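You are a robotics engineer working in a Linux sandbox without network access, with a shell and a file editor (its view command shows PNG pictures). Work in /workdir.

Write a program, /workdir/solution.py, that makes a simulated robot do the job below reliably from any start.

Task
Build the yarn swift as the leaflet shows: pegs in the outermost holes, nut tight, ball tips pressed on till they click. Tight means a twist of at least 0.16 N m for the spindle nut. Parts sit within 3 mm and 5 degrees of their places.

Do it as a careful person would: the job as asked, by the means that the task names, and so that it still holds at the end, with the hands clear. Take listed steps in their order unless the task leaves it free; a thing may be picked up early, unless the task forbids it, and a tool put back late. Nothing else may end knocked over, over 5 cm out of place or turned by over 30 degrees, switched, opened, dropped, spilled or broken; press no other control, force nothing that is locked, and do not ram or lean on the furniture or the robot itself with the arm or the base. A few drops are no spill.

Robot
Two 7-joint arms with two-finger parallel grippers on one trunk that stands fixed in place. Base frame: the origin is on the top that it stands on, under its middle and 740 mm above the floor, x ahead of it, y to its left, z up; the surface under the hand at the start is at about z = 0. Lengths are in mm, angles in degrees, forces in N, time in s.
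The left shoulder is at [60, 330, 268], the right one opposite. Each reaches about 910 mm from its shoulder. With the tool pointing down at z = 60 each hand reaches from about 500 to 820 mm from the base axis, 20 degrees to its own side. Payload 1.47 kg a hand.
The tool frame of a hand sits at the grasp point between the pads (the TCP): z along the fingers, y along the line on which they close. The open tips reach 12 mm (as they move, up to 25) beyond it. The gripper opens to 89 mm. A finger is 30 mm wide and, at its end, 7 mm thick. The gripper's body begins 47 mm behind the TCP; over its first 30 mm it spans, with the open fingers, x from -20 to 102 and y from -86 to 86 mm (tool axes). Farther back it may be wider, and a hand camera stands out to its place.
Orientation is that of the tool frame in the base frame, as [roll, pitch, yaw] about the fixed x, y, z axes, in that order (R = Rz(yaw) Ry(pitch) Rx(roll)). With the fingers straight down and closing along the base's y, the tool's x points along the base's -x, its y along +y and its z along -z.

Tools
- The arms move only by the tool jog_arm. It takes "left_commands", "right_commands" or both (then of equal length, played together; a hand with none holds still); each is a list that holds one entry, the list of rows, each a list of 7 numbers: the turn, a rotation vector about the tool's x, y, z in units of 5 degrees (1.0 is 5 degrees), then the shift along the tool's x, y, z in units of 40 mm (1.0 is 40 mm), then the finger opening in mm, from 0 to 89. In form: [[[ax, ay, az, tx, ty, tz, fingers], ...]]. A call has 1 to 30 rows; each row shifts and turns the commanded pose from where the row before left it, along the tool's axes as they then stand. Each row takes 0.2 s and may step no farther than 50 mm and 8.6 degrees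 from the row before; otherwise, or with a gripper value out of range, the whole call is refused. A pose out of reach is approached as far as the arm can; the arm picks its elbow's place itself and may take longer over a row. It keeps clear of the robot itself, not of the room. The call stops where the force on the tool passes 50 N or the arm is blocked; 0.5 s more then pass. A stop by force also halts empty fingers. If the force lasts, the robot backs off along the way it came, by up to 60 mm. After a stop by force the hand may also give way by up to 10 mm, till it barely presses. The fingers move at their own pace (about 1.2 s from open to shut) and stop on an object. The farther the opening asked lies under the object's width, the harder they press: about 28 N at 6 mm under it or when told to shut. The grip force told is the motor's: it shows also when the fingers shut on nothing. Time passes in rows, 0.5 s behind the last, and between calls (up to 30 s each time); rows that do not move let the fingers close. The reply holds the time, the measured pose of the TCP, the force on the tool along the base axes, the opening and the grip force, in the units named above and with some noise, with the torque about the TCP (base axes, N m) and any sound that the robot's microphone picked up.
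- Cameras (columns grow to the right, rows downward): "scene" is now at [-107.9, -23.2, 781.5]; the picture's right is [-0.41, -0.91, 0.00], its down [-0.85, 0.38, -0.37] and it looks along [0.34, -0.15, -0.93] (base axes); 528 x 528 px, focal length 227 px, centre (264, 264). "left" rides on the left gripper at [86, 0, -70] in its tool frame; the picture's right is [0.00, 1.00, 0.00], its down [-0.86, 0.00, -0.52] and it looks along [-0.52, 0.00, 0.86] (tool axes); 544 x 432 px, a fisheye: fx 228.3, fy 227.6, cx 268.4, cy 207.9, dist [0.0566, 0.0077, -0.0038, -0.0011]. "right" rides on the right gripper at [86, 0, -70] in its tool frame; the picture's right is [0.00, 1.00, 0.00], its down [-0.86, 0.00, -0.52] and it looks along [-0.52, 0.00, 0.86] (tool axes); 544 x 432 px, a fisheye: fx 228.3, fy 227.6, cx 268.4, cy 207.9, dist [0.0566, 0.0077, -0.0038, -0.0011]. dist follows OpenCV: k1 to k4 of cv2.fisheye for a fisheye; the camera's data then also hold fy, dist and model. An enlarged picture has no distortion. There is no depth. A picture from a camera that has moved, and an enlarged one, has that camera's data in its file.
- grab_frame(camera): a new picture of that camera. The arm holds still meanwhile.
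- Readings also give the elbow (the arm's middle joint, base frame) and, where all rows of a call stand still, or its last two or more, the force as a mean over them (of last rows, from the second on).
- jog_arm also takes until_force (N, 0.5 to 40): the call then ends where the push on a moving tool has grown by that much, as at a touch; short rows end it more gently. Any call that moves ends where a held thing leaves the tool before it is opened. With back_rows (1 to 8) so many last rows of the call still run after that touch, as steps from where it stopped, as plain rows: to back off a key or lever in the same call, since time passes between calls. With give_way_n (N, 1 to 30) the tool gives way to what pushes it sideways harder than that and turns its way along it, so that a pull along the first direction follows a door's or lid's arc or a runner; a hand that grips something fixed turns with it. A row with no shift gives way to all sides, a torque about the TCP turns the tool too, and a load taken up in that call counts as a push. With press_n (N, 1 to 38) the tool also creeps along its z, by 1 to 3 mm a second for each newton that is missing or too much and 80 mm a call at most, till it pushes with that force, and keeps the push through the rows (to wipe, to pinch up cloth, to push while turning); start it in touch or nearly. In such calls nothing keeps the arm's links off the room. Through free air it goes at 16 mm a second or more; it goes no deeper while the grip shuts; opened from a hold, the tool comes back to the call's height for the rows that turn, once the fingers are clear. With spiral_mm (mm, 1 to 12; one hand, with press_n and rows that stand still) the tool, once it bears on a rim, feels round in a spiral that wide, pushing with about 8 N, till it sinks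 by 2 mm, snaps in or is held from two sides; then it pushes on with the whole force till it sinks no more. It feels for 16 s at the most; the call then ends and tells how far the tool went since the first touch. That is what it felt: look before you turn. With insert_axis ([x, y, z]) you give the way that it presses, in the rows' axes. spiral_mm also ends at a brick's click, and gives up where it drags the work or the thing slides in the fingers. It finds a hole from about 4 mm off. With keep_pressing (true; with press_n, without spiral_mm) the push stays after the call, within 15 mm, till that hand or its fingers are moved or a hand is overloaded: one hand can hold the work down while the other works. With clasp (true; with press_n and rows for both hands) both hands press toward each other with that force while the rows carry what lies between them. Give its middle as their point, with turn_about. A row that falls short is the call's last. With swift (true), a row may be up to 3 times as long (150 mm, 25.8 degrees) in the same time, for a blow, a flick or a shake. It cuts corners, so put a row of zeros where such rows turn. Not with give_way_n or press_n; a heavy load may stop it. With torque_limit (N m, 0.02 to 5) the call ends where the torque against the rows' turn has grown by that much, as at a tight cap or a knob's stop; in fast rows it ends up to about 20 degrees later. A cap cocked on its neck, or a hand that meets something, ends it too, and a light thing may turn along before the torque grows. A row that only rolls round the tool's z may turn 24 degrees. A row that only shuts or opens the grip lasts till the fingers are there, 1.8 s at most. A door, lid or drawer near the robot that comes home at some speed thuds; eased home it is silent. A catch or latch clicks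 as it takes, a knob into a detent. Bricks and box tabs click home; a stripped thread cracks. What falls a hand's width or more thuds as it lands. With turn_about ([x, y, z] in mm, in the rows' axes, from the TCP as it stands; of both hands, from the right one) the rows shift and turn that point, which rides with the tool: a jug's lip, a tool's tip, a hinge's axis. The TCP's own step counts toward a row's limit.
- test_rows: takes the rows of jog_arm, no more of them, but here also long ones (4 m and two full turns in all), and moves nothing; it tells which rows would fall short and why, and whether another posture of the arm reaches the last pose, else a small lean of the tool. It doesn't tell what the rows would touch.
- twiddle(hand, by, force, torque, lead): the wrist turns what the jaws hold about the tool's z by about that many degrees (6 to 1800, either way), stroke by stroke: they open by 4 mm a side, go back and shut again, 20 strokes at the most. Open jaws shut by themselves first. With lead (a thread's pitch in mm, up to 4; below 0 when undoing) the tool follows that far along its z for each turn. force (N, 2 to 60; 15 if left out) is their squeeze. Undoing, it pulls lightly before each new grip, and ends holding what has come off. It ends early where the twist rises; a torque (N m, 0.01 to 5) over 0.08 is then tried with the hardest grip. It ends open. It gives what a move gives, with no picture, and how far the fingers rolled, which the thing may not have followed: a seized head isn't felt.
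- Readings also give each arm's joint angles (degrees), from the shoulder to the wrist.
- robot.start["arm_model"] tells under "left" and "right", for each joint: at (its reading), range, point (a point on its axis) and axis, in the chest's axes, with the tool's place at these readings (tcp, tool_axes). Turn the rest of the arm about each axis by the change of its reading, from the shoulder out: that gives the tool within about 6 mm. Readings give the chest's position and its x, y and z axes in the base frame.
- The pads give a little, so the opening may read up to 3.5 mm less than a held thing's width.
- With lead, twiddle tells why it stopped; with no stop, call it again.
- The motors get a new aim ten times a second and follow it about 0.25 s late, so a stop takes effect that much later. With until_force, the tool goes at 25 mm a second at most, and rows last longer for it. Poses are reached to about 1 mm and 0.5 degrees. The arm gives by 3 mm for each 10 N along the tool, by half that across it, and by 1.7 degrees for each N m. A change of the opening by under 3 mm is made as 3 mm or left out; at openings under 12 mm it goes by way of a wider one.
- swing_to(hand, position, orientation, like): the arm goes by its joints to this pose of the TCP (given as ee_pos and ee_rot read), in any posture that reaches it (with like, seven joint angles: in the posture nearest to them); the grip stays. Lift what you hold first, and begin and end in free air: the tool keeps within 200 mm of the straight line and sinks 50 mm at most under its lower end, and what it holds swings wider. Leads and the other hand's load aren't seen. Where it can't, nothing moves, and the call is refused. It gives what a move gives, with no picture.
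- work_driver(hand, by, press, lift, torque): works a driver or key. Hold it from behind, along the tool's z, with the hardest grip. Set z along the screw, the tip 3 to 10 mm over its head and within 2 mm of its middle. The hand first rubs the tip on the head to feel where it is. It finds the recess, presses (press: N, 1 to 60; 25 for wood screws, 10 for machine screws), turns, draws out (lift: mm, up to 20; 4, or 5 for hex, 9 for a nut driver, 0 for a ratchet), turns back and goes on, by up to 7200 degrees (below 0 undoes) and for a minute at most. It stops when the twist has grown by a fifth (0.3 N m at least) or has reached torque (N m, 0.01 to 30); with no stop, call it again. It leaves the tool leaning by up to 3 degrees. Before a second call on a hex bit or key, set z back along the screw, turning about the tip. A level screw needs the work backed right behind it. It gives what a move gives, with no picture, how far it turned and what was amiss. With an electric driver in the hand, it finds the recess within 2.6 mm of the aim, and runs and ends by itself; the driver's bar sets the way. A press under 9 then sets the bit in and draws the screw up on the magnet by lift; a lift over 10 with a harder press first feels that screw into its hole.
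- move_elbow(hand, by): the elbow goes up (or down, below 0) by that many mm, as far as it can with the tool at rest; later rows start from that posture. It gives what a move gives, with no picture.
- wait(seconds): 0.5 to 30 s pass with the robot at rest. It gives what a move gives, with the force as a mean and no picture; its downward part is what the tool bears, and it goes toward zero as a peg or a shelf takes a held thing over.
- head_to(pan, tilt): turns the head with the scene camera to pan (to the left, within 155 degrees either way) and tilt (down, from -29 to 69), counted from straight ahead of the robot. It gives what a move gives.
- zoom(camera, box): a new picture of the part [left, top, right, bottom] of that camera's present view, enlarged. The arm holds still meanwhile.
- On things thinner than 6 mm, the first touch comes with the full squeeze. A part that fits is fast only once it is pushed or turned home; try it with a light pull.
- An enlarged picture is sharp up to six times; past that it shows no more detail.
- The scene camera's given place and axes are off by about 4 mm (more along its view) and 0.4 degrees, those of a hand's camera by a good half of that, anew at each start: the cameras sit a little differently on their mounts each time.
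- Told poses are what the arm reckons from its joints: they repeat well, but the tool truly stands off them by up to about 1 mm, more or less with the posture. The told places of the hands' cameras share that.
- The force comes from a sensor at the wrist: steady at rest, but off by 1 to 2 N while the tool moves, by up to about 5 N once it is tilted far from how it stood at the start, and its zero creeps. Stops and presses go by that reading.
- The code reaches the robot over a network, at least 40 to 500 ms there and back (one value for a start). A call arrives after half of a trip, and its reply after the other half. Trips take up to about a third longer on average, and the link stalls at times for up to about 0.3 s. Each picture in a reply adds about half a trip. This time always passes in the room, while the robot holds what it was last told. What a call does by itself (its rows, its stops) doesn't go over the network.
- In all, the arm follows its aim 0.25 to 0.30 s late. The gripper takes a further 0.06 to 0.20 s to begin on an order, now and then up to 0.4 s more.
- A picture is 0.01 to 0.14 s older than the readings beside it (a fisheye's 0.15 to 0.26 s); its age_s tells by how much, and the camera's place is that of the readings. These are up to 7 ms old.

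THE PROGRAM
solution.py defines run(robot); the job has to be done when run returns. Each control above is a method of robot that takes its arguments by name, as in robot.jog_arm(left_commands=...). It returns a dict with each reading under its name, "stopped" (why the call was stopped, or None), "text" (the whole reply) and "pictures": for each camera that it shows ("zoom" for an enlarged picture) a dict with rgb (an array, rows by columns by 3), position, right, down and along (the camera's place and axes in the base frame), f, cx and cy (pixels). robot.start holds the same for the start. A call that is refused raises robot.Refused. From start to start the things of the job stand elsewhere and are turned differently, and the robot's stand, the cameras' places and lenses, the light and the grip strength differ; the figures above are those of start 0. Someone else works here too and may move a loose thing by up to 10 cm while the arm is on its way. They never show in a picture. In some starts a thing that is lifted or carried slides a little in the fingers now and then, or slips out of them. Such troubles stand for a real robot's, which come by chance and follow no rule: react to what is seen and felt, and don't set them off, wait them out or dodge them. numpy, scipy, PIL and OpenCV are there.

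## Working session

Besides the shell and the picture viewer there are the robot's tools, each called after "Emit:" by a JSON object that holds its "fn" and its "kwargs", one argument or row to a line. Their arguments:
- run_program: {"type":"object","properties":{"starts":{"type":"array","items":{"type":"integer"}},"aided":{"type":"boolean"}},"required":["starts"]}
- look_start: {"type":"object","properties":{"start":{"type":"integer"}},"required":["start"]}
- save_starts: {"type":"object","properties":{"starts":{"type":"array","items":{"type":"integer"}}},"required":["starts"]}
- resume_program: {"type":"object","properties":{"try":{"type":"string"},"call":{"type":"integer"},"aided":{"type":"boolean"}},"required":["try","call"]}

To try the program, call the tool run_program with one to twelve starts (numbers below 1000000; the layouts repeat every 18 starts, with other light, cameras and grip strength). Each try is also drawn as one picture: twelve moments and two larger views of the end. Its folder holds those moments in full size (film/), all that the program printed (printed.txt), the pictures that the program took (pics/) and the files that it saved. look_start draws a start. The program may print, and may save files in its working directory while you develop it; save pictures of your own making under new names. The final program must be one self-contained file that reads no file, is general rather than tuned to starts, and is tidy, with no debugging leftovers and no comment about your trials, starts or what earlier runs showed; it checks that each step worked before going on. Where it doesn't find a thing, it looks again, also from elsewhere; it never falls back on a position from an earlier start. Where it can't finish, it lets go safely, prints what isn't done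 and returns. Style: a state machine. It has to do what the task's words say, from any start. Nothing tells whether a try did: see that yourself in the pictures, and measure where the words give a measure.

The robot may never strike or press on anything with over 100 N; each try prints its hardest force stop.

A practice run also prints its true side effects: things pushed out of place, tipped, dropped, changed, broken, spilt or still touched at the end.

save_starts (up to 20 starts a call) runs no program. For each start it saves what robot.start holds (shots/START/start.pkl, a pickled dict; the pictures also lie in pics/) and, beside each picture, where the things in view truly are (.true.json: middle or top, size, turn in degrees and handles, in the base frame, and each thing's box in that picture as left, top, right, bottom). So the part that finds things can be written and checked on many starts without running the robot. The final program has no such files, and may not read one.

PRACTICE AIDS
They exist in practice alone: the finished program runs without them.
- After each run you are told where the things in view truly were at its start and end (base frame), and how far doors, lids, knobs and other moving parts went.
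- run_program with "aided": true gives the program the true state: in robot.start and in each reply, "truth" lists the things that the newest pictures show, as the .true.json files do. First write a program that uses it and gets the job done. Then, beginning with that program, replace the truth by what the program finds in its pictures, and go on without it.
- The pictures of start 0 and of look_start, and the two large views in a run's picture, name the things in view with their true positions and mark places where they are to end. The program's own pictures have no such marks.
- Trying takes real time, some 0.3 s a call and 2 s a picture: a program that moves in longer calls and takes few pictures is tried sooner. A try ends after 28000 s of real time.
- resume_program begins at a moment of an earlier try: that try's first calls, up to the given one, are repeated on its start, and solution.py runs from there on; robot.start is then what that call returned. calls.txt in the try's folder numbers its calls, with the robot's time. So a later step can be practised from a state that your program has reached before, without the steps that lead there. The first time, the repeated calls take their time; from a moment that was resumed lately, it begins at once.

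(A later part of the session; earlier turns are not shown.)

```bash
cd /workdir && sed -n 1,260p src/60_job.py
```

```text
# ---------------------------------------------------------------- the job

TABLE_LENGTH = 1400.
SURVEY_BOX, SURVEY_LEVEL = [130, 0, 410, 245], 430.
# Sets of places to look down from: x, and the distances from the table's right edge.
VIEWS = ((310, (260, 710, 1160)), (250, (170, 520, 870, 1220)), (380, (330, 620, 910, 1200)))
ARM_END = [Block(-60, 20, 33.6, -18, 0), Bore(0, 0, 5.15)]
PEG_END = [Drum(80, 7, PEG_SHOULDER, 7, 'top'), *STUD]
SEEN, FAINT = .45, .3
NUT_PITCH, NUT_TWIST = 1.25, .23
# A push fit: the heights over its seat at which a part meets its mate, gets tight and stays on by
# itself, and the steps of force that the fingers' hold bears.
PushFit = namedtuple('PushFit', 'meets tight stays forces')
PUSH_FITS = {'peg': PushFit(PEG_STEM, 12, 11, (7, 10, 12)), 'ball': PushFit(PEG_TOP - PEG_SHOULDER, 9.5, 8.5, (3.5, 4.5))}
TRIES = 7


class Job:
    """The state machine. Each state is a method that returns the next one."""

    def __init__(self, robot):
        readings = {key: value for key, value in robot.start.items() if key != 'pictures'}
        self.hands = [Hand(robot, name, readings) for name in ('left', 'right')]
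        self.room = Room(self.hands, table_sides([Picture(robot.start['pictures']['scene'])]))
        self.built, self.parked = [], set()
        self.worker = self.site = self.part = self.move = self.target = None
        self.hand, self.free_level = self.hands[0], 0.
        self.aside = self.offered = self.home = False
        self.surveys = self.troubles = 0

    @property
    def step(self):
        return STEPS[len(self.built)]

    # -- moving

    def park(self, hand):
        if hand.name in self.parked:
            return
        foot = hand.chain.shoulder * [1, 1, 0]
        for azimuth in np.sign(foot[1]) * np.array([60, 30, 0]):
            pose = downward(foot + flat(azimuth) * 250 + UP * 560, azimuth)
            if self.room.clearance(hand, hand.chain.inverse(pose)[0], self.room.walls(), gripper_balls(89))[0] > 25:
                break
        self.room.travel(hand, pose)
        self.parked.add(hand.name)

    def park_others(self, hand):
        for other in self.hands:
            if other is not hand:
                self.park(other)

    def send(self, hand, pose):
        """Brings a hand to a pose in free air, with the other one out of the way."""
        self.park_others(hand)
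        self.parked.discard(hand.name)
        self.hand, self.free_level = hand, 0.
        self.room.travel(hand, pose)
        self.free_level = pose[2, 3]

    def aim_at(self, target):
        self.move = self.move._replace(put=target @ inv(self.target) @ self.move.put)
        self.target = target

    def seat_pose(self):
        """The tool's pose with the held part in its place."""
        return self.move.put @ inv(self.move.hold) @ inv(self.hand.load_pose)

    def close_on(self, part):
        self.hand.set_fingers(0)
        if abs(self.hand.width + 1.5 - GRIPS[part.name].width) > 3.5:
            raise Trouble(f'the fingers did not close on the {part.name}')

    def let_go(self):
        """Opens the fingers and rises to where the camera sees the part."""
        hand, part = self.hand, self.part
        if hand.load:
            part.pose = upright(place_of(self.target), yaw_of(hand.pose @ hand.load_pose))
        hand.set_fingers(GRIPS[part.name].width + 12)
        hand.load = None
        top = self.target[2, 3] + part.kind.top
        hand.move(raised(hand.aim, max(top, SPINDLE_TOP) + 50 - hand.pose[2, 3]), 15)

    def touch_down(self, goal, step=1., force=3.):
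        """Lowers the hand till it touches. Tells how far over the goal that was, or None."""
        hand = self.hand
        stopped = hand.glide(raised(hand.aim, goal[2, 3] - 4 - hand.pose[2, 3]), step, until_force=force)
        return hand.pose[2, 3] - goal[2, 3] if stopped else None

    def enter(self, rim, depth):
        """Leads the held part in by depth from the tool pose at which it meets the spindle."""
        hand, self.offered = self.hand, True
        hand.home_in(raised(rim, 4))
        if self.touch_down(raised(rim, 4 - depth), 1., 8) is not None:
            hand.jog([hand.aim] * 2, press_n=8, spiral_mm=5, insert_axis=(-UP @ hand.aim[:3, :3]).tolist())
        if hand.pose[2, 3] > rim[2, 3] - depth + 2 or not hand.holding:
            raise Trouble(f'the {self.part.name} did not go over the spindle')

    def start_push(self, seat, rim, free):
        """Leads the hand from over the rim to the height at which the fit gets tight, and takes up the cross's play."""
        self.hand.home_in(raised(seat, rim + 3))
        self.hand.move(raised(self.hand.aim, free - rim - 3), 1)
        return Push(self.hand, place_of(self.built[LOWER_ARM].pose), seat, free)

    # -- measuring

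    def measure(self, part):
        """Measures a part that lies under the hand. A bar may turn out to be its twin."""
        kind = part.kind
        middle = place_of(part.pose) + UP * (50 if part.name == 'base' else kind.top / 2)
        picture = self.hand.look(middle, 70 if kind.length else max(kind.width, kind.top * .8) / 2 + 20)

        def fitted(name):
            return fit([picture], KINDS[name].solids + SPINDLE * (name == 'base'), part.pose,
                       (8, 8, 3, 0, 0, 3) if kind.length else (8, 8, 0, 0, 0, 0), (15, 15, 0))

        name = part.name
        if kind.length:
            notched, plain = TWINS[kind.patch]
            mouth = [Notch(kind.width / 2 + 1.8, kind.width, kind.top)]
            name = notched if shows(picture, mouth, fitted(notched).pose) > .5 else plain
        found = fitted(name)
        centre = SPINDLE if name == 'base' else KINDS[name].solids[-1:]
        if found.support < SEEN or kind.length and shows(picture, centre, found.pose) < SEEN:
            raise Trouble(f'the {part.name} is not where it was seen')
        if name != part.name:
            twin, = self.room.named(name)
            if twin.fitted:
                raise Trouble(f'the {part.name} is not recognised')
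            twin.name, part.name = part.name, name
        shift = place_of(found.pose - part.pose) * [1, 1, 0]
        part.pose = frame(place_of(part.pose), found.pose[:3, :3])
        for moved in self.room.racked() + self.room.named('rack') if name == 'peg' else [part]:
            moved.pose = shifted(moved.pose, shift)

    def measure_load(self, carried):
        """Measures where the fingers have taken their part or, once it was carried, how far it has slid in them."""
        hand = self.hand
        part, pose = hand.load, hand.pose @ hand.load_pose
        kind, long = part.kind, part.kind.length or part.name == 'peg'
        reach = 45 if kind.length else max(kind.width, kind.top * .7) / 2 + 22
        pictures = [hand.look(carry(pose, UP * kind.top * .6), reach)]
        if kind.length:
            pictures.append(hand.look(carry(pose, (kind.length / 4 + 40, 0, kind.top)), 60))
        if carried:
            found = fit(pictures, kind.solids, pose, (0, .4, 3, .3, 2, .3) if long else (0, .4, 3, 0, 0, 0), (0, 0, 9),
                        carry(inv(hand.load_pose), UP * 15))
        else:
            found = fit(pictures, kind.solids, pose, (3, .4, 0, 0, 0, 0), (5, 0, 0))
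        if kind.length:
            found = fit(pictures[:1], kind.solids[-1:], found.pose, (2, 1, 0, 0, 0, 0), (2, 0, 0))
        if found.support < SEEN:
            raise Trouble(f'the {part.name} is not in the fingers as it was taken')
        hand.load_pose = inv(hand.pose) @ found.pose

    def measure_seat(self):
        """Measures the spindle, hole or stud that the present part goes onto."""
        step, carrier = self.step, self.built[self.step.on]
        if step.name == 'peg':
            pose, solids, height = carrier.pose @ step.place, ARM_END, 0
        elif step.name == 'ball':
            pose, solids, height = carrier.pose, PEG_END, PEG_TOP - 5
        else:
            pose, solids, height = self.built[0].pose, SPINDLE, SPINDLE_TOP - 4
        found = fit([self.hand.look(place_of(pose) + UP * height, 26)], solids, pose,
                    (5, 5, 0, 0, 0, 2 * (step.name == 'peg')), (11, 11, 0))
        if found.support < SEEN:
            raise Trouble(f'the place for the {step.name} is not where it was')
        shift = place_of(found.pose - pose)
        target = shifted(carrier.pose @ step.place, shift)
        if step.name in ('peg', 'ball'):
            hub = place_of(self.built[LOWER_ARM].pose)
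            self.turn_cross(wrap(heading_of(place_of(found.pose) - hub) - heading_of(place_of(pose) - hub)))
        else:
            self.shift_swift(shift)
        self.aim_at(target)

    def shift_swift(self, by):
        for part in self.built:
            part.pose = shifted(part.pose, by)

    def turn_cross(self, by):
        hub = place_of(self.built[LOWER_ARM].pose)
        for part in self.built[LOWER_ARM:]:
            part.pose = upright(hub, by) @ frame(-hub) @ part.pose

    # -- states

    def survey(self):
        """Looks down on the whole table."""
        right, pictures = self.room.table_sides[0], []
        x, ys = VIEWS[self.surveys % len(VIEWS)]
        self.surveys += 1
        for y in right + np.array(ys):
            self.send(min(self.hands, key=lambda h: abs(h.chain.shoulder[1] - y)), downward((x, y, SURVEY_LEVEL), 0))
            pictures.append(self.hand.zoom(SURVEY_BOX))
        right = min(right, table_sides(pictures)[0])
        self.room.table_sides = right, right + TABLE_LENGTH
        self.room.take_stock(pictures)
        if self.room.missing():
            raise Trouble(f'the {self.room.missing()[0].name} was not found')
        if self.worker is None:
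            leaflet, = self.room.named('leaflet')
            near, far = sorted(self.room.named('base', 'foot'), key=lambda p: norm(place_of(p.pose - leaflet.pose)))
            near.name, far.name = 'base', 'foot'
        return self.choose if self.built else self.plan_site

    def search(self):
        """Looks down on the place where a part went missing."""
        last = self.room.missing()[0].misses
        if last:
            right, left = self.room.table_sides
            y = np.clip(last[-1][1, 3], right + 200, left - 200)
            self.send(min(self.hands, key=lambda h: abs(h.chain.shoulder[1] - y)), downward((310, y, SURVEY_LEVEL), 0))
            self.room.take_stock([self.hand.zoom(SURVEY_BOX)])
        return self.survey if self.room.missing() else self.choose if self.built else self.plan_site

    def plan_site(self):
        """Picks the hand that builds, and a place for the base that leaves room for every step."""
        base, = self.room.named('base')
        self.worker = min(self.hands, key=lambda h: norm(h.chain.shoulder - place_of(base.pose)))
        self.park_others(self.worker)
        most = 0
        for site in islice(rank_sites(self.room, self.worker), 8):
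            steps = rehearse(self.room, self.worker, site)
            if steps > most:
                self.site, most = site, steps
            if most == len(STEPS):
                break
        if not most:
            raise Trouble('there is no room to build the swift')
        return self.choose

    def choose(self):
        """Picks a part for the next step, and the way to take it; if need be it is first set down elsewhere."""
        if len(self.built) == len(STEPS):
            return self.finish
        step, self.part = self.step, None
        self.offered = self.home = False
        self.target = self.site if step.on is None else self.built[step.on].pose @ step.place
        spare = [part for part in self.room.named(step.name) if not part.fitted]
        self.park_others(self.worker)
        for self.room.leeway in (0., 12.):
            found = best_move(self.room, self.worker, spare, self.target)
            self.aside = found is None
            if found:
                self.part, self.move = found
                return self.approach
            self.park(self.worker)
            found = best_relay(self.room, self.worker, spare, self.target)
            if found:
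                self.part, self.move, self.target = found
                return self.approach
        raise Trouble(f'the {step.name} cannot be brought to its place')

    def approach(self):
        hand, part = self.move.hand, self.part
        self.send(hand, raised(self.move.pick, HOVER))
```

```bash
cd /workdir && sed -n 260,520p src/60_job.py
```

```text
        self.send(hand, raised(self.move.pick, HOVER))
        hand.set_fingers(GRIPS[part.name].width + FINGER_PLAY)
        name, before = part.name, part.pose
        self.measure(part)
        if part.name != name:
            return self.plan_site if name == 'base' else self.choose
        self.move = self.move._replace(pick=part.pose @ inv(before) @ self.move.pick)
        return self.pick

    def pick(self):
        hand, part, pick = self.hand, self.part, self.move.pick
        hand.move(raised(pick, 45))
        hand.move(raised(pick, 10), 6, until_force=8)
        hand.home_in(raised(pick, 4), .6)
        hand.move(raised(hand.aim, pick[2, 3] - hand.pose[2, 3]), 2)
        self.close_on(part)
        miss = place_of(inv(hand.pose) @ pick) * [1, 0, 1]
        hand.load, hand.load_pose = part, frame(miss) @ inv(self.move.hold)
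        if not self.aside and part.name != 'base':
            self.measure_load(carried=False)
        hand.move(raised(hand.aim, 24), 4)
        hand.move(raised(hand.aim, HOVER - 24), 12)
        return self.bring

    def bring(self):
        part = self.part
        if not self.aside and self.built:
            self.aim_at(self.built[self.step.on].pose @ self.step.place)
        self.send(self.hand, raised(self.move.put, rise_over(part.name, self.target)))
        if not self.hand.holding:
            raise Trouble(f'the {part.name} has left the fingers')
        if self.aside or part.name == 'base':
            return self.set_down
        self.measure_load(carried=True)
        if not part.kind.length:
            self.measure_seat()
        return self.push_in if part.name in PUSH_FITS else self.start_nut if part.name == 'nut' else self.thread_on

    def set_down(self):
        seat = self.seat_pose()
        self.hand.move(raised(seat, 24))
        self.touch_down(raised(seat, 10), 4, 5)
        self.touch_down(seat)
        self.let_go()
        return self.choose if self.aside else self.calibrate

    def thread_on(self):
        """Slides a part down the spindle."""
        hand, seat = self.hand, self.seat_pose()
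        rim = raised(seat, SPINDLE_TOP - self.target[2, 3])
        if self.part.name in ('foot', 'upper arm'):
            rim = raised(rim, -self.part.kind.top / 2)
        self.enter(rim, 6)
        for _ in range(4):
            if hand.pose[2, 3] > seat[2, 3] + 8:
                self.touch_down(raised(seat, 9), 2.5, 6)
            over = self.touch_down(seat, 1.2, 4)
            if over is None or over < 2.5:
                return self.check
        raise Trouble(f'the {self.part.name} did not go down to its place')

    def start_nut(self):
        self.enter(raised(self.seat_pose(), SPINDLE_TOP - self.target[2, 3]), 6)
        self.touch_down(raised(self.hand.aim, -6), .6, 3)
        self.hand.load, self.part.pose = None, self.target
        return self.screw_down

    def screw_down(self):
        hand = self.hand
        for _ in range(6):
            stopped = hand.call('twiddle', hand=hand.name, by=1800, force=15, torque=.07, lead=NUT_PITCH)['stopped']
            hand.aim, hand.opening = hand.pose, hand.width
            if stopped and hand.pose[2, 3] < self.move.put[2, 3] + 3:
                return self.tighten
        raise Trouble('the nut does not run down')

    def tighten(self):
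        """Turns the nut by small steps till the wrist feels the twist."""
        hand = self.hand
        hand.move(downward(place_of(self.move.put), yaw_of(hand.pose)), 2)
        rest = hand.reading('ft_torque')[2]
        self.close_on(self.part)
        for _ in range(20):
            hand.jog([hand.aim @ upright((0, 0, 0), turn) for turn in (1.5, 3)])
            if hand.reading('ft_torque')[2] - rest > NUT_TWIST:
                self.home = True
                return self.check
        raise Trouble('the nut does not get tight')

    def push_in(self):
        """Pushes a peg into its hole or a ball onto its stud, as hard as the fingers hold it."""
        meets, tight, stays, forces = PUSH_FITS[self.part.name]
        self.offered, self.hand.clicked = True, False
        push = self.start_push(self.seat_pose(), meets, tight)
        for force in forces:
            push.press(force, 0)
            if push.height > stays:
                push.rock(1.2)
        push.press(forces[-1], 0)
        push.ease_off()
        if push.height > stays:
            raise Trouble(f'the {self.part.name} has caught on an edge')
        return self.press_home

    def press_home(self):
        """Presses a peg or a ball the rest of its way with the shut fingertips."""
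        hand, part = self.hand, self.part
        self.home = hand.clicked
        if self.home:
            return self.check
        self.let_go()
        hand.set_fingers(0)
        seat = downward(place_of(self.target) + UP * (part.kind.top + SHUT_TIP), yaw_of(hand.pose))
        push = self.start_push(seat, 9, 6 if part.name == 'ball' else 2)
        for force in (18, 26, 34):
            push.press(force, -6)
            self.home = hand.clicked or push.force >= force and push.height < 1.2 and part.name == 'peg'
            if self.home:
                break
            push.rock(1.5)
        push.ease_off()
        hand.move(raised(hand.aim, 30), 10)
        if not self.home:
            raise Trouble(f'the {part.name} does not go home')
        return self.check

    def calibrate(self):
        """Measures the base from several sides, which also corrects the place of the hand's camera."""
        hand, base = self.hand, self.part
        hand.set_fingers(70)
        azimuth = heading_of(place_of(base.pose) - hand.chain.shoulder)
        tip, pictures = place_of(base.pose) + UP * SPINDLE_TOP, []
        for turn, back, height in ((-110, 0, 55), (0, 0, 55), (110, 0, 55), (70, 70, 45)):
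            self.send(hand, downward(tip + UP * height - flat(azimuth + turn) * back, azimuth + turn))
            pictures.append(hand.look(tip - UP * 50, 50))
        hand.mount, pose = fit_mount(pictures, base.kind.solids + SPINDLE, base.pose)
        base.pose = upright(place_of(pose) * [1, 1, 0], yaw_of(pose))
        return self.tick_off

    def check(self):
        """Looks whether the part sits in its place, if need be from a second side."""
        hand, part = self.hand, self.part
        kind = part.kind
        self.let_go()
        solids, height = (PEG_END, PEG_TOP - 5) if part.name == 'peg' else (kind.solids, kind.top)
        for turn in (0, -math.copysign(35, hand.joints[6])):
            if turn:
                hand.move(hand.aim @ upright((0, 0, 0), turn))
            picture = hand.look(place_of(part.pose) + UP * height, 60 if kind.length else 40)
            found = fit([picture], solids, part.pose, (3, 3, 0, 0, 0, 3 * bool(kind.length)), (10, 10, 0))
            if found.support > FAINT:
                break
        else:
            self.offered = False
            raise Trouble(f'the {part.name} is not in its place')
        if not self.home and part.name in PUSH_FITS:
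            return self.press_home
        if not self.home and part.name == 'nut':
            return self.find_nut
        part.pose = found.pose if part.name == 'peg' else frame(place_of(part.pose), found.pose[:3, :3])
        return self.tick_off

    def find_nut(self):
        """Brings the open fingers round a nut that sits loose on the spindle."""
        hand, nut = self.hand, self.part
        found = fit([hand.look(place_of(nut.pose) + UP * nut.kind.top, 40)], nut.kind.solids,
                    raised(nut.pose, 6), (.5, .5, 5, 0, 0, 0), (1, 1, 8))
        if found.support < FAINT:
            raise Trouble('the nut is not seen on the spindle')
        hand.move(raised(self.move.put, 50))
        hand.move(raised(self.move.put, max(found.pose[2, 3] - nut.pose[2, 3], 0)), 4, until_force=8)
        return self.screw_down

    def tick_off(self):
        self.part.fitted, self.offered, self.troubles = True, False, 0
        self.built.append(self.part)
        return self.measure_cross if self.part.name == 'nut' else self.choose

    def measure_cross(self):
        """Measures how the cross is turned."""
        hand, upper = self.worker, self.built[UPPER_ARM]
        if not hand.load:
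            hand.set_fingers(70)
        azimuth = heading_of(place_of(upper.pose) - hand.chain.shoulder)
        heading = azimuth + wrap(yaw_of(upper.pose) - azimuth, 180)
        self.send(hand, downward(place_of(upper.pose) + UP * (170 if hand.load else 130), heading))
        picture = hand.look(place_of(upper.pose) + flat(heading) * 70, 200)
        solids = upper.kind.solids[:-1]
        found = fit([picture], solids, best_turn(picture, solids, upper.pose, 44), (1, 1, 0, 0, 0, 2), (0, 0, 0))
        self.turn_cross(wrap(yaw_of(found.pose) - yaw_of(upper.pose)))
        return self.bring if hand.load else self.choose

    def recover(self):
        """Gets the hand into free air. It tries again with what it still holds, or looks for the part."""
        hand, part = self.hand, self.part
        if not hand.holding and hand.opening < 20:
            hand.load = None
            hand.set_fingers(max(hand.width, GRIPS[part.name].width) + FINGER_PLAY if part else 60)
        hand.glide(raised(hand.aim, max(self.free_level - hand.pose[2, 3], 15)), 6)
        if hand.holding:
            self.offered = False
            if self.troubles % 2 == 0 and part.name != 'peg':
                self.move, self.target, self.aside = self.move._replace(put=self.move.pick), part.pose, True
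            return self.measure_cross if part.name in PUSH_FITS and not self.aside else self.bring
        hand.load = None
        if self.offered:
            part.pose = self.move.put @ inv(self.move.hold)
            return self.check
        self.part = None
        if part and not part.fitted:
            (self.room.named('rack')[0] if part.name == 'peg' else part).lose()
        return self.search if self.room.missing() else self.choose if self.built else self.survey

    def give_up(self):
        """Sets down what the hand holds, and tells what is left."""
        hand = self.hand
        print('Not done:', ', '.join(step.name for step in STEPS[len(self.built):]) or 'clearing the hands')
        with suppress(Trouble):
            hand.glide(raised(hand.aim, max(self.free_level - hand.pose[2, 3], 15)), 6)
            if hand.holding:
                self.send(hand, raised(self.move.pick, HOVER))
                self.touch_down(self.move.pick, 3, 5)
        with suppress(Trouble):
            hand.load = None
            hand.set_fingers(hand.width + FINGER_PLAY)
            hand.glide(raised(hand.aim, HOVER), 10)
            self.park(hand)

    def finish(self):
        for hand in self.hands:
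            self.park(hand)
        print('The yarn swift is built.')

    def run(self, state):
        while state:
            try:
                state = state()
            except Trouble as trouble:
                print(trouble)
                self.troubles += 1
                state = self.recover if self.troubles < TRIES else self.give_up


def run(robot):
    job = Job(robot)
    job.run(job.survey)
```

```bash
cd /workdir && cat dev/build.py dev/trailer.py; cat tmp/mock.py
```

```text
import sys,glob,re,base64,zlib
# build.py final | dev [rundir call [experiment.py]]
src=''.join(open(f).read() for f in sorted(glob.glob('/workdir/src/*.py')))
if sys.argv[1]!='final':
    states=re.findall(r'    def (\w+)\(self\):',src[src.index('# -- states'):])
    states=[s for s in states if s not in('seat_pose','let_go')]
    res=None
    if len(sys.argv)>2:
        c=int(sys.argv[3]); res=(c,base64.b64encode(zlib.compress(open(glob.glob(f'/workdir/runs/{sys.argv[2]}*/state_{c:04d}.pkl')[0],'rb').read())).decode())
    src+=f'\n_STATES={states}\n_RESUME={res!r}\n'+open('/workdir/dev/trailer.py').read()
    if len(sys.argv)>4: src+=open(sys.argv[4]).read()
compile(src,'solution.py','exec'); open('/workdir/solution.py','w').write(src)


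# ======== development wrapper
import builtins, pickle, io, base64, zlib, time, traceback, os
np.set_printoptions(precision=1, suppress=True, linewidth=200)
_log = open('log.txt', 'w')
def log(*a): builtins.print(*a, file=_log, flush=True)
def print(*a): log('PRINT', *a); builtins.print(*a)
_G = globals(); _N = {'calls': 0, 'fits': 0, 'sheet': []}
class _Proxy:
    def __init__(s, r): s._r = r; s.start = r.start; s.Refused = r.Refused
    def __getattr__(s, name):
        def f(**k):
            _N['calls'] += 1
            h = k.get('hand') or k.get('camera') or ('left' if 'left_commands' in k else 'right')
            try: o = getattr(s._r, name)(**k)
            except s.Refused as e: log(' ', _N['calls'], name, 'REFUSED', e); raise
            if name in ('zoom', 'grab_frame'): return o
            ex = {a: b for a, b in k.items() if 'commands' not in a and a not in ('hand', 'position', 'orientation', 'like')}
            g = lambda w: np.array(o[h + '_' + w])
            txt = [l for l in o['text'].split('\n') if l.strip() and not l.startswith(('left_', 'right_', 'chest', 'head pan', 'time_s', 'right joints', 'left joints'))]
            log(' ', _N['calls'], '%.0fs' % o['time_s'], name[:5], h[0], len(k[h + '_commands'][0]) if name == 'jog_arm' else '', ex or '', g('ee_pos'), g('ee_rot'), 'F', g('contact_force'), 'T', (g('ft_torque') * 100).round().astype(int), 'w', g('width'), g('finger_force'), *[t[:22] if 'changed by as much' in t else t for t in txt])
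            return o
        return f
class _P(pickle.Pickler):
    def persistent_id(s, o):
        if isinstance(o, _Proxy): return 'robot'
        if isinstance(o, type) and _G.get(o.__name__) is o: return o.__name__
class _U(pickle.Unpickler):
    def persistent_load(s, i): return s.robot if i == 'robot' else _G[i]
def _draw(p, solids, pose, text):
    im = p.rgb.astype(np.uint8)[..., ::-1].copy()
    for u in Trace(p, solids, pose).pixels: cv2.circle(im, tuple(int(v * 16) for v in u), 24, (0, 255, 0), -1, cv2.LINE_AA, 4)
    cv2.putText(im, text, (4, 28), 0, .9, (0, 255, 255), 2); return im
_fit = fit
def fit(pictures, solids, guess, spread, search, *k):
    r = _fit(pictures, solids, guess, spread, search, *k); _N['fits'] += 1
    who = traceback.extract_stack()[-2].name
    if who.startswith('<'): who = traceback.extract_stack()[-3].name
    log('  fit', _N['fits'], who, 'sup %.2f' % r.support, 'n', len(r.traces[0].points), 'at', place_of(r.pose), 'd', place_of(inv(guess) @ r.pose), turn_between(guess, r.pose))
    cv2.imwrite('fit_%03d.jpg' % _N['fits'], _draw(pictures[0], solids, r.pose, '%d %s %.2f' % (_N['fits'], who, r.support)))
    _FITS.append((_N['fits'], _N['calls'], [(p.told, p.pose, p.gripper) for p in pictures], guess, r.pose, spread, search, [(type(x).__name__, tuple(x)) for x in solids])); pickle.dump(_FITS, open('fits.pkl', 'wb'))
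    return r
_FITS = []
_shows = shows
def shows(*a):
    r = _shows(*a); log('  shows %.2f' % r); return r
_fit_mount = fit_mount
def fit_mount(*a):
    m, p = _fit_mount(*a); log('  mount', place_of(m), (turn_between(np.eye(4), m) * 10), 'body', place_of(p), yaw_of(p)); return m, p
_follow = Push.follow
def _f(s, poses):
    _follow(s, poses); log('     push F %.1f h %.1f' % (s.force, s.height), np.array(s.drift), 'rock' if traceback.extract_stack()[-2].name == 'rock' else '')
Push.follow = _f
def _wrap(name):
    f = getattr(Job, name)
    def g(self):
        if not _N.get('depth'):
            b = io.BytesIO(); _P(b).dump((self, name)); open('state_%04d.pkl' % _N['calls'], 'wb').write(b.getvalue())
        log('STATE', name, 'call', _N['calls'], 'built', len(self.built), self.part.name if self.part else '')
        try: return f(self)
        except Trouble as t: log('TROUBLE', t); raise
    g.__name__ = name; setattr(Job, name, g)
import inspect, re
for _n in _STATES: _wrap(_n)
_run = run
def run(robot):
    r = _Proxy(robot)
    try:
        if _RESUME:
            u = _U(io.BytesIO(zlib.decompress(base64.b64decode(_RESUME[1])))); u.robot = r; job, name = u.load(); _N['calls'] = _RESUME[0]
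            if 'experiment' in _G: return experiment(job, name)
            if hasattr(job, 'run'): return job.run(getattr(job, name))
            state = getattr(job, name)
            while state: state = state()
        else: _run(r)
    except Exception:
        log(traceback.format_exc()); builtins.print(traceback.format_exc()[-400:])
# kinematic stand-in for the robot, to shake out slips of the pen; injects random troubles
exec(open('dev/lib.py').read())
import traceback,random
class Mock:
    class Refused(Exception): pass
    def __init__(s,st,p): s.start=pickle.load(open(f'shots/{st}/start.pkl','rb')); s.r={k:v for k,v in s.start.items() if k!='pictures'}; s.p=p; s.n=0
    def set(s,n,P,q=None):
        h=s.H[n]; s.r[n+'_ee_pos']=place_of(P); s.r[n+'_ee_rot']=Rot.from_matrix(P[:3,:3]).as_euler('xyz',degrees=True)
        if q is None:
            q,ok=h.chain.inverse(P); q=q[0]
            if not ok[0]: print('   out of reach',n,place_of(P).round(),q.round(),traceback.extract_stack()[-6].name,traceback.extract_stack()[-5].name)
        s.r[n+'_joint angles']=q
    def out(s,stopped=None,**k): s.n+=1; return dict(s.r,stopped=stopped,text='',**k)
    def swing_to(s,hand,position,orientation,like): s.set(hand,frame(position,Rot.from_euler('xyz',orientation,degrees=True).as_matrix()),np.array(like)); return s.out()
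    def jog_arm(s,left_commands=None,right_commands=None,**o):
        n='left' if left_commands else 'right'; rows=np.array((left_commands or right_commands)[0]); assert 1<=len(rows)<=30
        P=s.H[n].aim
        for r in rows:
            assert norm(r[3:6])*40<=50 and norm(r[:3])*5<=8.6,r
            P=P@nudge([*(r[3:6]*40),*(r[:3]*5)])
        s.set(n,P); w=rows[-1,6]; j=s.job; who=[f.name for f in traceback.extract_stack()]
        if w>0: s.r[n+'_width'],s.r[n+'_finger_force']=w,0
        elif 'close_on' in who: s.r[n+'_width'],s.r[n+'_finger_force']=GRIPS[j.part.name].width-1,26
        elif s.r[n+'_finger_force']<1 or s.H[n].load and random.random()<s.p/10: s.r[n+'_width'],s.r[n+'_finger_force']=0,20
        if 'tighten' in who: s.r[n+'_ft_torque']=[0,0,s.r[n+'_ft_torque'][2]+.05]
        return s.out()
    def twiddle(s,hand,**k): s.set(hand,s.job.move.put); s.r[hand+'_width'],s.r[hand+'_finger_force']=38,0; return s.out('tight')
    def zoom(s,camera,box):
        T=s.H[camera].pose@s.H[camera].eye
        return s.out(pictures={'zoom':dict(rgb=np.zeros((8,8,3)),position=place_of(T),right=T[:3,0],down=T[:3,1],along=T[:3,2],f=900,cx=272,cy=272)})
def mock(st,p=0,seed=0):
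    global fit,shows,fit_mount,best_turn,sight,table_sides
    random.seed(seed); truth=fake_room(st); m=Mock(st,p); job=Job.__new__(Job)
    table_sides=lambda pics:truth.table_sides
    job.__init__(m); m.H={h.name:h for h in job.hands}; m.job=job
    fit=lambda pics,sol,g,*a:Fit(g,.9 if random.random()>p else .1,[]); fit_mount=lambda a,b,g:(np.eye(4),g); best_turn=lambda a,b,g,c:g
    def shows(pic,sol,pose): return .9 if not isinstance(sol[0],Notch) or job.part.name in('base','lower arm') else .1
    def sight(pic,kind,n): return [Sighting(.9,q.pose) for q in truth.parts if q.kind.patch==kind]
    f=Push.__dict__.get('_f',Push.follow); Push._f=f
    def follow(s,poses):
        f(s,poses); s.force=max(0,(12-s.lead[2])*.9); s.height=max(s.lead[2]*1.0,0); s.drift=[0,0]
        if job.part.name=='ball' and s.force>12: s.hand.clicked=True
    Push.follow=follow
    job.run(job.survey); print(st,seed,'built',len(job.built),'calls',m.n,flush=True)
if __name__=='__main__':
    for a in sys.argv[2:]: mock(int(a),float(sys.argv[1]),int(a))
```

```bash
cd /workdir && cat dev/lib.py; cat tmp/dry.py; cat tmp/reh.py; cat dev/lg.sh dev/pushes.sh; ls runs
```

```text
import glob, json, sys, time, pickle, os
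for _f in sorted(glob.glob('/workdir/src/*.py')): exec(compile(open(_f).read(), _f, 'exec'))
np.set_printoptions(precision=2, suppress=True, linewidth=160)
def load(f):
    c=json.load(open(f[:-4]+'.json'))
    for k in ('position','right','down','along','dist'):
        if k in c: c[k]=np.array(c[k],float)
    c['rgb']=cv2.imread(f)[...,::-1].copy(); return c
def pic(run,i,mount=np.eye(4)): return Picture(load(glob.glob(f'/workdir/runs/{run}*/pics/{i:03d}_*.png')[0]),mount)
def draw(p,solids,pose,text=''):
    im=p.rgb.astype(np.uint8)[...,::-1].copy(); t=Trace(p,solids,pose)
    for u in t.pixels: cv2.circle(im,tuple(int(v*16) for v in u),22,(0,255,0),-1,cv2.LINE_AA,4)
    cv2.putText(im,text,(4,22),0,.7,(0,255,255),2); return im
def sheet(ims,cols,size,out='/workdir/tmp/a.png'):
    ims=[cv2.resize(i,(size,size*i.shape[0]//i.shape[1]),interpolation=cv2.INTER_AREA) for i in ims]
    ims+=[0*ims[0]]*(-len(ims)%cols)
    cv2.imwrite(out,np.vstack([np.hstack(ims[i:i+cols]) for i in range(0,len(ims),cols)]))
class FakeRobot:
    class Refused(Exception): pass
    def __init__(s,st): s.start=pickle.load(open(f'/workdir/shots/{st}/start.pkl','rb'))
def fake_room(st):
    r=FakeRobot(st); rd={k:v for k,v in r.start.items() if k!='pictures'}
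    hands=[Hand(r,n,rd) for n in('left','right')]; room=Room(hands,pickle.load(open('/workdir/tmp/sides.pkl','rb'))[st]); room.parts=[]
    L=pickle.load(open('/workdir/tmp/layouts.pkl','rb'))[st]
    for k,v in L.items():
        v=sorted(v,key=lambda p:p[1,3]); names={'foot':['base','foot'],'arm':['lower arm','upper arm']}.get(k,[k]*4)
        room.parts+=[Part(n,p) for n,p in zip(names,v)]
    room.parts+=[Part('peg',L['rack'][0]@frame((x,0,22))) for x in RACK_PLACES]
    return room
def topview(room,extra=(),text=''):
    im=np.full((300,620,3),255,np.uint8); y0=room.table_sides[1]+60
    def px(p): return (int((y0-p[1])*.4),int((650-p[0])*.4))
    def box(o,c):
        h=np.array(o.half,float)
        if h[0]==0: cv2.circle(im,px(place_of(o.pose)),int(o.radius*.4),c,1)
        else: cv2.polylines(im,[cv2.convexHull(np.array([px(carry(o.pose,h*[a,b,d])) for a in(-1,1) for b in(-1,1) for d in(-1,1)]))],True,c,1)
    for o in room.walls()+MAST+room.columns(): box(o,(0,0,0))
    for p in room.parts:
        for o in obstacles_of(p.name,p.pose): box(o,(0,0,200) if p.name=='ball' else (150,80,0))
    for n,p in extra:
        for o in obstacles_of(n,p): box(o,(0,160,0))
    cv2.putText(im,text,(4,18),0,.55,(0,0,0),1); return im
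def state(run,call):
    G=globals()
    class U(pickle.Unpickler):
        def persistent_load(s,i): return None if i=='robot' else G[i]
    return U(open(glob.glob(f'/workdir/runs/{run}*/state_{call:04d}.pkl')[0],'rb')).load()[0]
def logged(run,n):
    """picture, solids, guess, result of a logged fit"""
    d=glob.glob(f'/workdir/runs/{run}*')[0]
    rec=[r for r in pickle.load(open(d+'/fits.pkl','rb')) if r[0]==n][0]; told,pose,gr=rec[2][0]
    best=None
    for f in glob.glob(d+'/pics/*zoom.json'):
        c=json.load(open(f)); e=norm(np.array(c['position'])-place_of(told))+norm(np.array(c['along'])-told[:3,2])*50
        if e<.5:
            P=Picture(load(f[:-5]+'.png'),inv(told)@pose,gr); k=(abs(P.project(carry(rec[4],[0,0,np.mean([s[1][0] if s[0]=='Drum' else 10 for s in rec[7]])]))-272).max())
            if best is None or k<best[0]: best=(k,P)
    return best[1],[globals()[a](*b) for a,b in rec[7]],rec[3],rec[4]
from scipy.spatial import cKDTree
def dims(factory,views,free=None):
    """views: (picture, pose, free axes 'xyz')"""
    d=np.array(factory.__defaults__,float); d0=d.copy(); poses=[v[1] for v in views]
    for it in range(7):
        T=[]
        for k,(P,_,ax) in enumerate(views):
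            r=fit([P],factory(*d),poses[k],[5*('x' in ax),5*('y' in ax),5*('z' in ax),0,0,0],(3*('x' in ax),3*('y' in ax),0) if it==0 else (0,0,0)); poses[k]=r.pose
            t=Trace(P,factory(*d),r.pose); t.snap(P.slopes(1.3),1.4 if it<3 else .6); T.append(t)
        def res(v):
            out=[]
            for k,(P,_,ax) in enumerate(views):
                t=T[k]; X=poses[k]@frame(v[len(d)+3*k:][:3]*[a in ax for a in 'xyz']); eye=carry(inv(X),place_of(P.pose))
                pts,tg=(np.vstack(a) for a in zip(*(e for s in factory(*v[:len(d)]) for e in s.edges(eye))))
                _,j=cKDTree(pts).query(t.points); pts,tg=pts[j],tg[j]
                u=P.project(carry(X,pts)); n=unit((P.project(carry(X,pts+.1*tg))-u)[:,::-1]*[1,-1]); n*=np.sign(np.sum(n*t.normals,1))[:,None]
                out.append(t.weights*np.sum((u-t.edges)*n,1)/t.scale)
            return np.concatenate(out)
        v=np.r_[d,np.zeros(3*len(views))]; r=res(v); J=np.clip(np.stack([(res(v+1e-3*e)-r)/1e-3 for e in np.eye(len(v))],1),-4,4); w=1/(1+(r/.3)**2)
        v=v-np.linalg.solve(J.T@(w[:,None]*J)+.3*np.eye(len(v)),J.T@(w*r)); d=v[:len(d)]
        poses=[X@frame(v[len(d)+3*k:][:3]) for k,X in enumerate(poses)]
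    print(factory.__name__,dict(zip(factory.__code__.co_varnames,d.round(2).tolist())))
    ims=[]
    for (P,G,ax),X in zip(views,poses):
        r=fit([P],factory(*d),X,[5,5,5,0,0,0],(0,0,0)); print('  ',place_of(X),place_of(inv(G)@X),'free',place_of(inv(X)@r.pose),'%.2f'%r.support); ims.append(draw(P,factory(*d),X))
    return ims
def gather(runs,want):
    """(run, fit number, who, picture, solids, result) of logged fits for which want(who, solids, rec) holds"""
    out=[]
    for d in runs:
        recs=pickle.load(open(d+'/fits.pkl','rb')); pics=[(f,json.load(open(f))) for f in sorted(glob.glob(d+'/pics/*zoom.json'))]
        who={int(l.split()[1]):l.split()[2] for l in open(d+'/log.txt') if l.startswith('  fit ')}
        for r in recs:
            S=[globals()[a](*b) for a,b in r[7]]
            if not want(who[r[0]],S,r): continue
            told,pose,gr=r[2][0]; best=None
            for f,c in pics:
                if norm(np.array(c['position'])-place_of(told))+norm(np.array(c['along'])-told[:3,2])*50<.05:
                    P=Picture(load(f[:-5]+'.png'),inv(told)@pose,gr); best=P
            if best: out.append((d[-2:],r[0],who[r[0]],best,S,r[4]))
    return out
exec(open('dev/lib.py').read())
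import builtins
def swing(s,goal,joints):
    s.readings[s.name+'_joint angles']=joints; s.readings[s.name+'_ee_pos']=place_of(goal); s.readings[s.name+'_ee_rot']=Rot.from_matrix(goal[:3,:3]).as_euler('xyz',degrees=True); s.aim=goal
Hand.swing=swing
def setw(h,w): h.readings[h.name+'_width']=w; h.opening=w
def dry(st,seed,move=None):
    rng=np.random.default_rng(seed)
    room=fake_room(st); job=Job.__new__(Job); Job.__init__(job,room.hands[0].robot); job.hands=room.hands; job.room=room; job.hand=room.hands[0]
    notes=[]; t=time.time(); moved=move is None
    job.plan_site(); tmax=0
    while len(job.built)<16:
        t1=time.time()
        try:
            job.choose(); tmax=max(tmax,time.time()-t1); h=job.move.hand; p=job.part
            job.send(h,raised(job.move.pick,HOVER)); setw(h,GRIPS[p.name].width+14)
            if not moved and len(job.built)==move:
                moved=True
                for k in range(200):
                    P=upright(place_of(p.pose)+flat(rng.uniform(0,360))*rng.uniform(40,100),yaw_of(p.pose)+rng.uniform(-15,15))
                    b=placed(P,part_balls(p.name))
                    if gaps(MAST+room.columns()+room.shapes(q for q in room.parts if q is not p),b)>12 and b[:,0].min()>0 and b[:,1].min()>room.table_sides[0]+30 and b[:,1].max()<room.table_sides[1]-30: p.pose=P; notes.append(f'moved {p.name} to {place_of(P)[:2].round()}'); break
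                if p.name=='base': job.plan_site()
                continue
            h.load,h.load_pose=p,inv(job.move.hold); setw(h,GRIPS[p.name].width)
            job.send(h,raised(job.move.put,rise_over(p.name,job.target)))
            h.load=None; p.pose=job.move.put@inv(job.move.hold)
            top=job.target[2,3]+p.kind.top; G=raised(job.move.put,max(top,SPINDLE_TOP)+50-job.move.put[2,3]); swing(h,G,h.chain.inverse(G)[0][0])
            if job.aside: notes.append(f'relay {p.name}{len(job.built)} {h.name[0]} {place_of(p.pose)[:2].round()}')
            else: p.pose=job.target; p.fitted=True; job.built.append(p)
            if len(notes)>12: raise Trouble('loop')
        except Trouble as e:
            notes.append(f'FAIL {len(job.built)} {e}'); break
    print(st,seed,job.worker.name[0],'%.0fs max %.1f'%(time.time()-t,tmax),*notes,sep=' | ',flush=True)
if __name__=='__main__':
    mv=None if sys.argv[1]=='-' else int(sys.argv[1])
    for st in (map(int,sys.argv[3:]) if len(sys.argv)>3 else range(18)):
        for seed in range(int(sys.argv[2])): dry(st,seed,mv)
exec(open('dev/lib.py').read())
def park(room,h):
    for az in ((60,30,0) if h.name=='left' else (-60,-30,0)):
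        P=downward(h.chain.shoulder*[1,1,0]+flat(az)*250+UP*560,az); q,ok=h.chain.inverse(P)
        if ok[0] and room.clearance(h,q,room.walls(),gripper_balls(89))[0]>25: break
    h.readings[h.name+'_joint angles']=q[0]
for st in map(int,sys.argv[1:]):
  room=fake_room(st); base=room.named('base')[0]
  for h in room.hands: park(room,h)
  hand=min(room.hands,key=lambda h:norm(h.chain.shoulder-place_of(base.pose))); s=''; t=time.time()
  for site in islice(rank_sites(room,hand),8):
    n=rehearse(room,hand,site); s+=f' {n}'
    if n==16: break
  print(st,s,place_of(site)[:2].round(),'%.0f'%yaw_of(site),'%.0fs'%(time.time()-t),flush=True)
#!/bin/bash
# lg.sh run [from-pattern]
sed 's/  */ /g; s/\[ /[/g; s/ \]/]/g; s/until_force/uf/; s/jog_a/j/' /workdir/runs/$1/log.txt | grep -v "^ File\|^ ~\|^ state\|^ try\|^ else\|^ raise\|^Traceback\|^ while" | cut -c1-${2:-220}
#!/bin/bash
# one line for each push
awk '/^STATE (push_in|press_home)/{printf "\n%s c%s b%s %s:",$2,$4,$6,$7} /push F/{printf " %s/%s%s",$3,$5,($NF=="rock"?"r":"")} /heard:/{printf " <%s>",$NF} /^TROUBLE/{printf " !!"} /fit .*measure_(load|seat)/&&/sup/{last=$0}' /workdir/runs/$1/log.txt; echo
001_start0
003_start0
004_start17
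005_start17
006_start17
007_start17
008_start17
009_start0
009_start1
009_start2
009_start3
009_start4
009_start5
009_start6
009_start7
009_start8
010_start10
010_start11
010_start12
010_start13
010_start14
010_start15
010_start16
010_start17
010_start9
011_start12
012_start12
013_start16
013_start3
014_start16
015_start16
016_start16
017_start16
018_start16
019_start16
020_start16
021_start16
022_start16
023_start16
024_start16
025_start16
026_start16
027_start16
028_start16
029_start0
029_start1
029_start16
029_start2
029_start3
030_start2
031_start10
033_start19
033_start20
033_start21
033_start22
033_start23
033_start24
033_start28
033_start29
033_start30
033_start31
033_start34
033_start35
```

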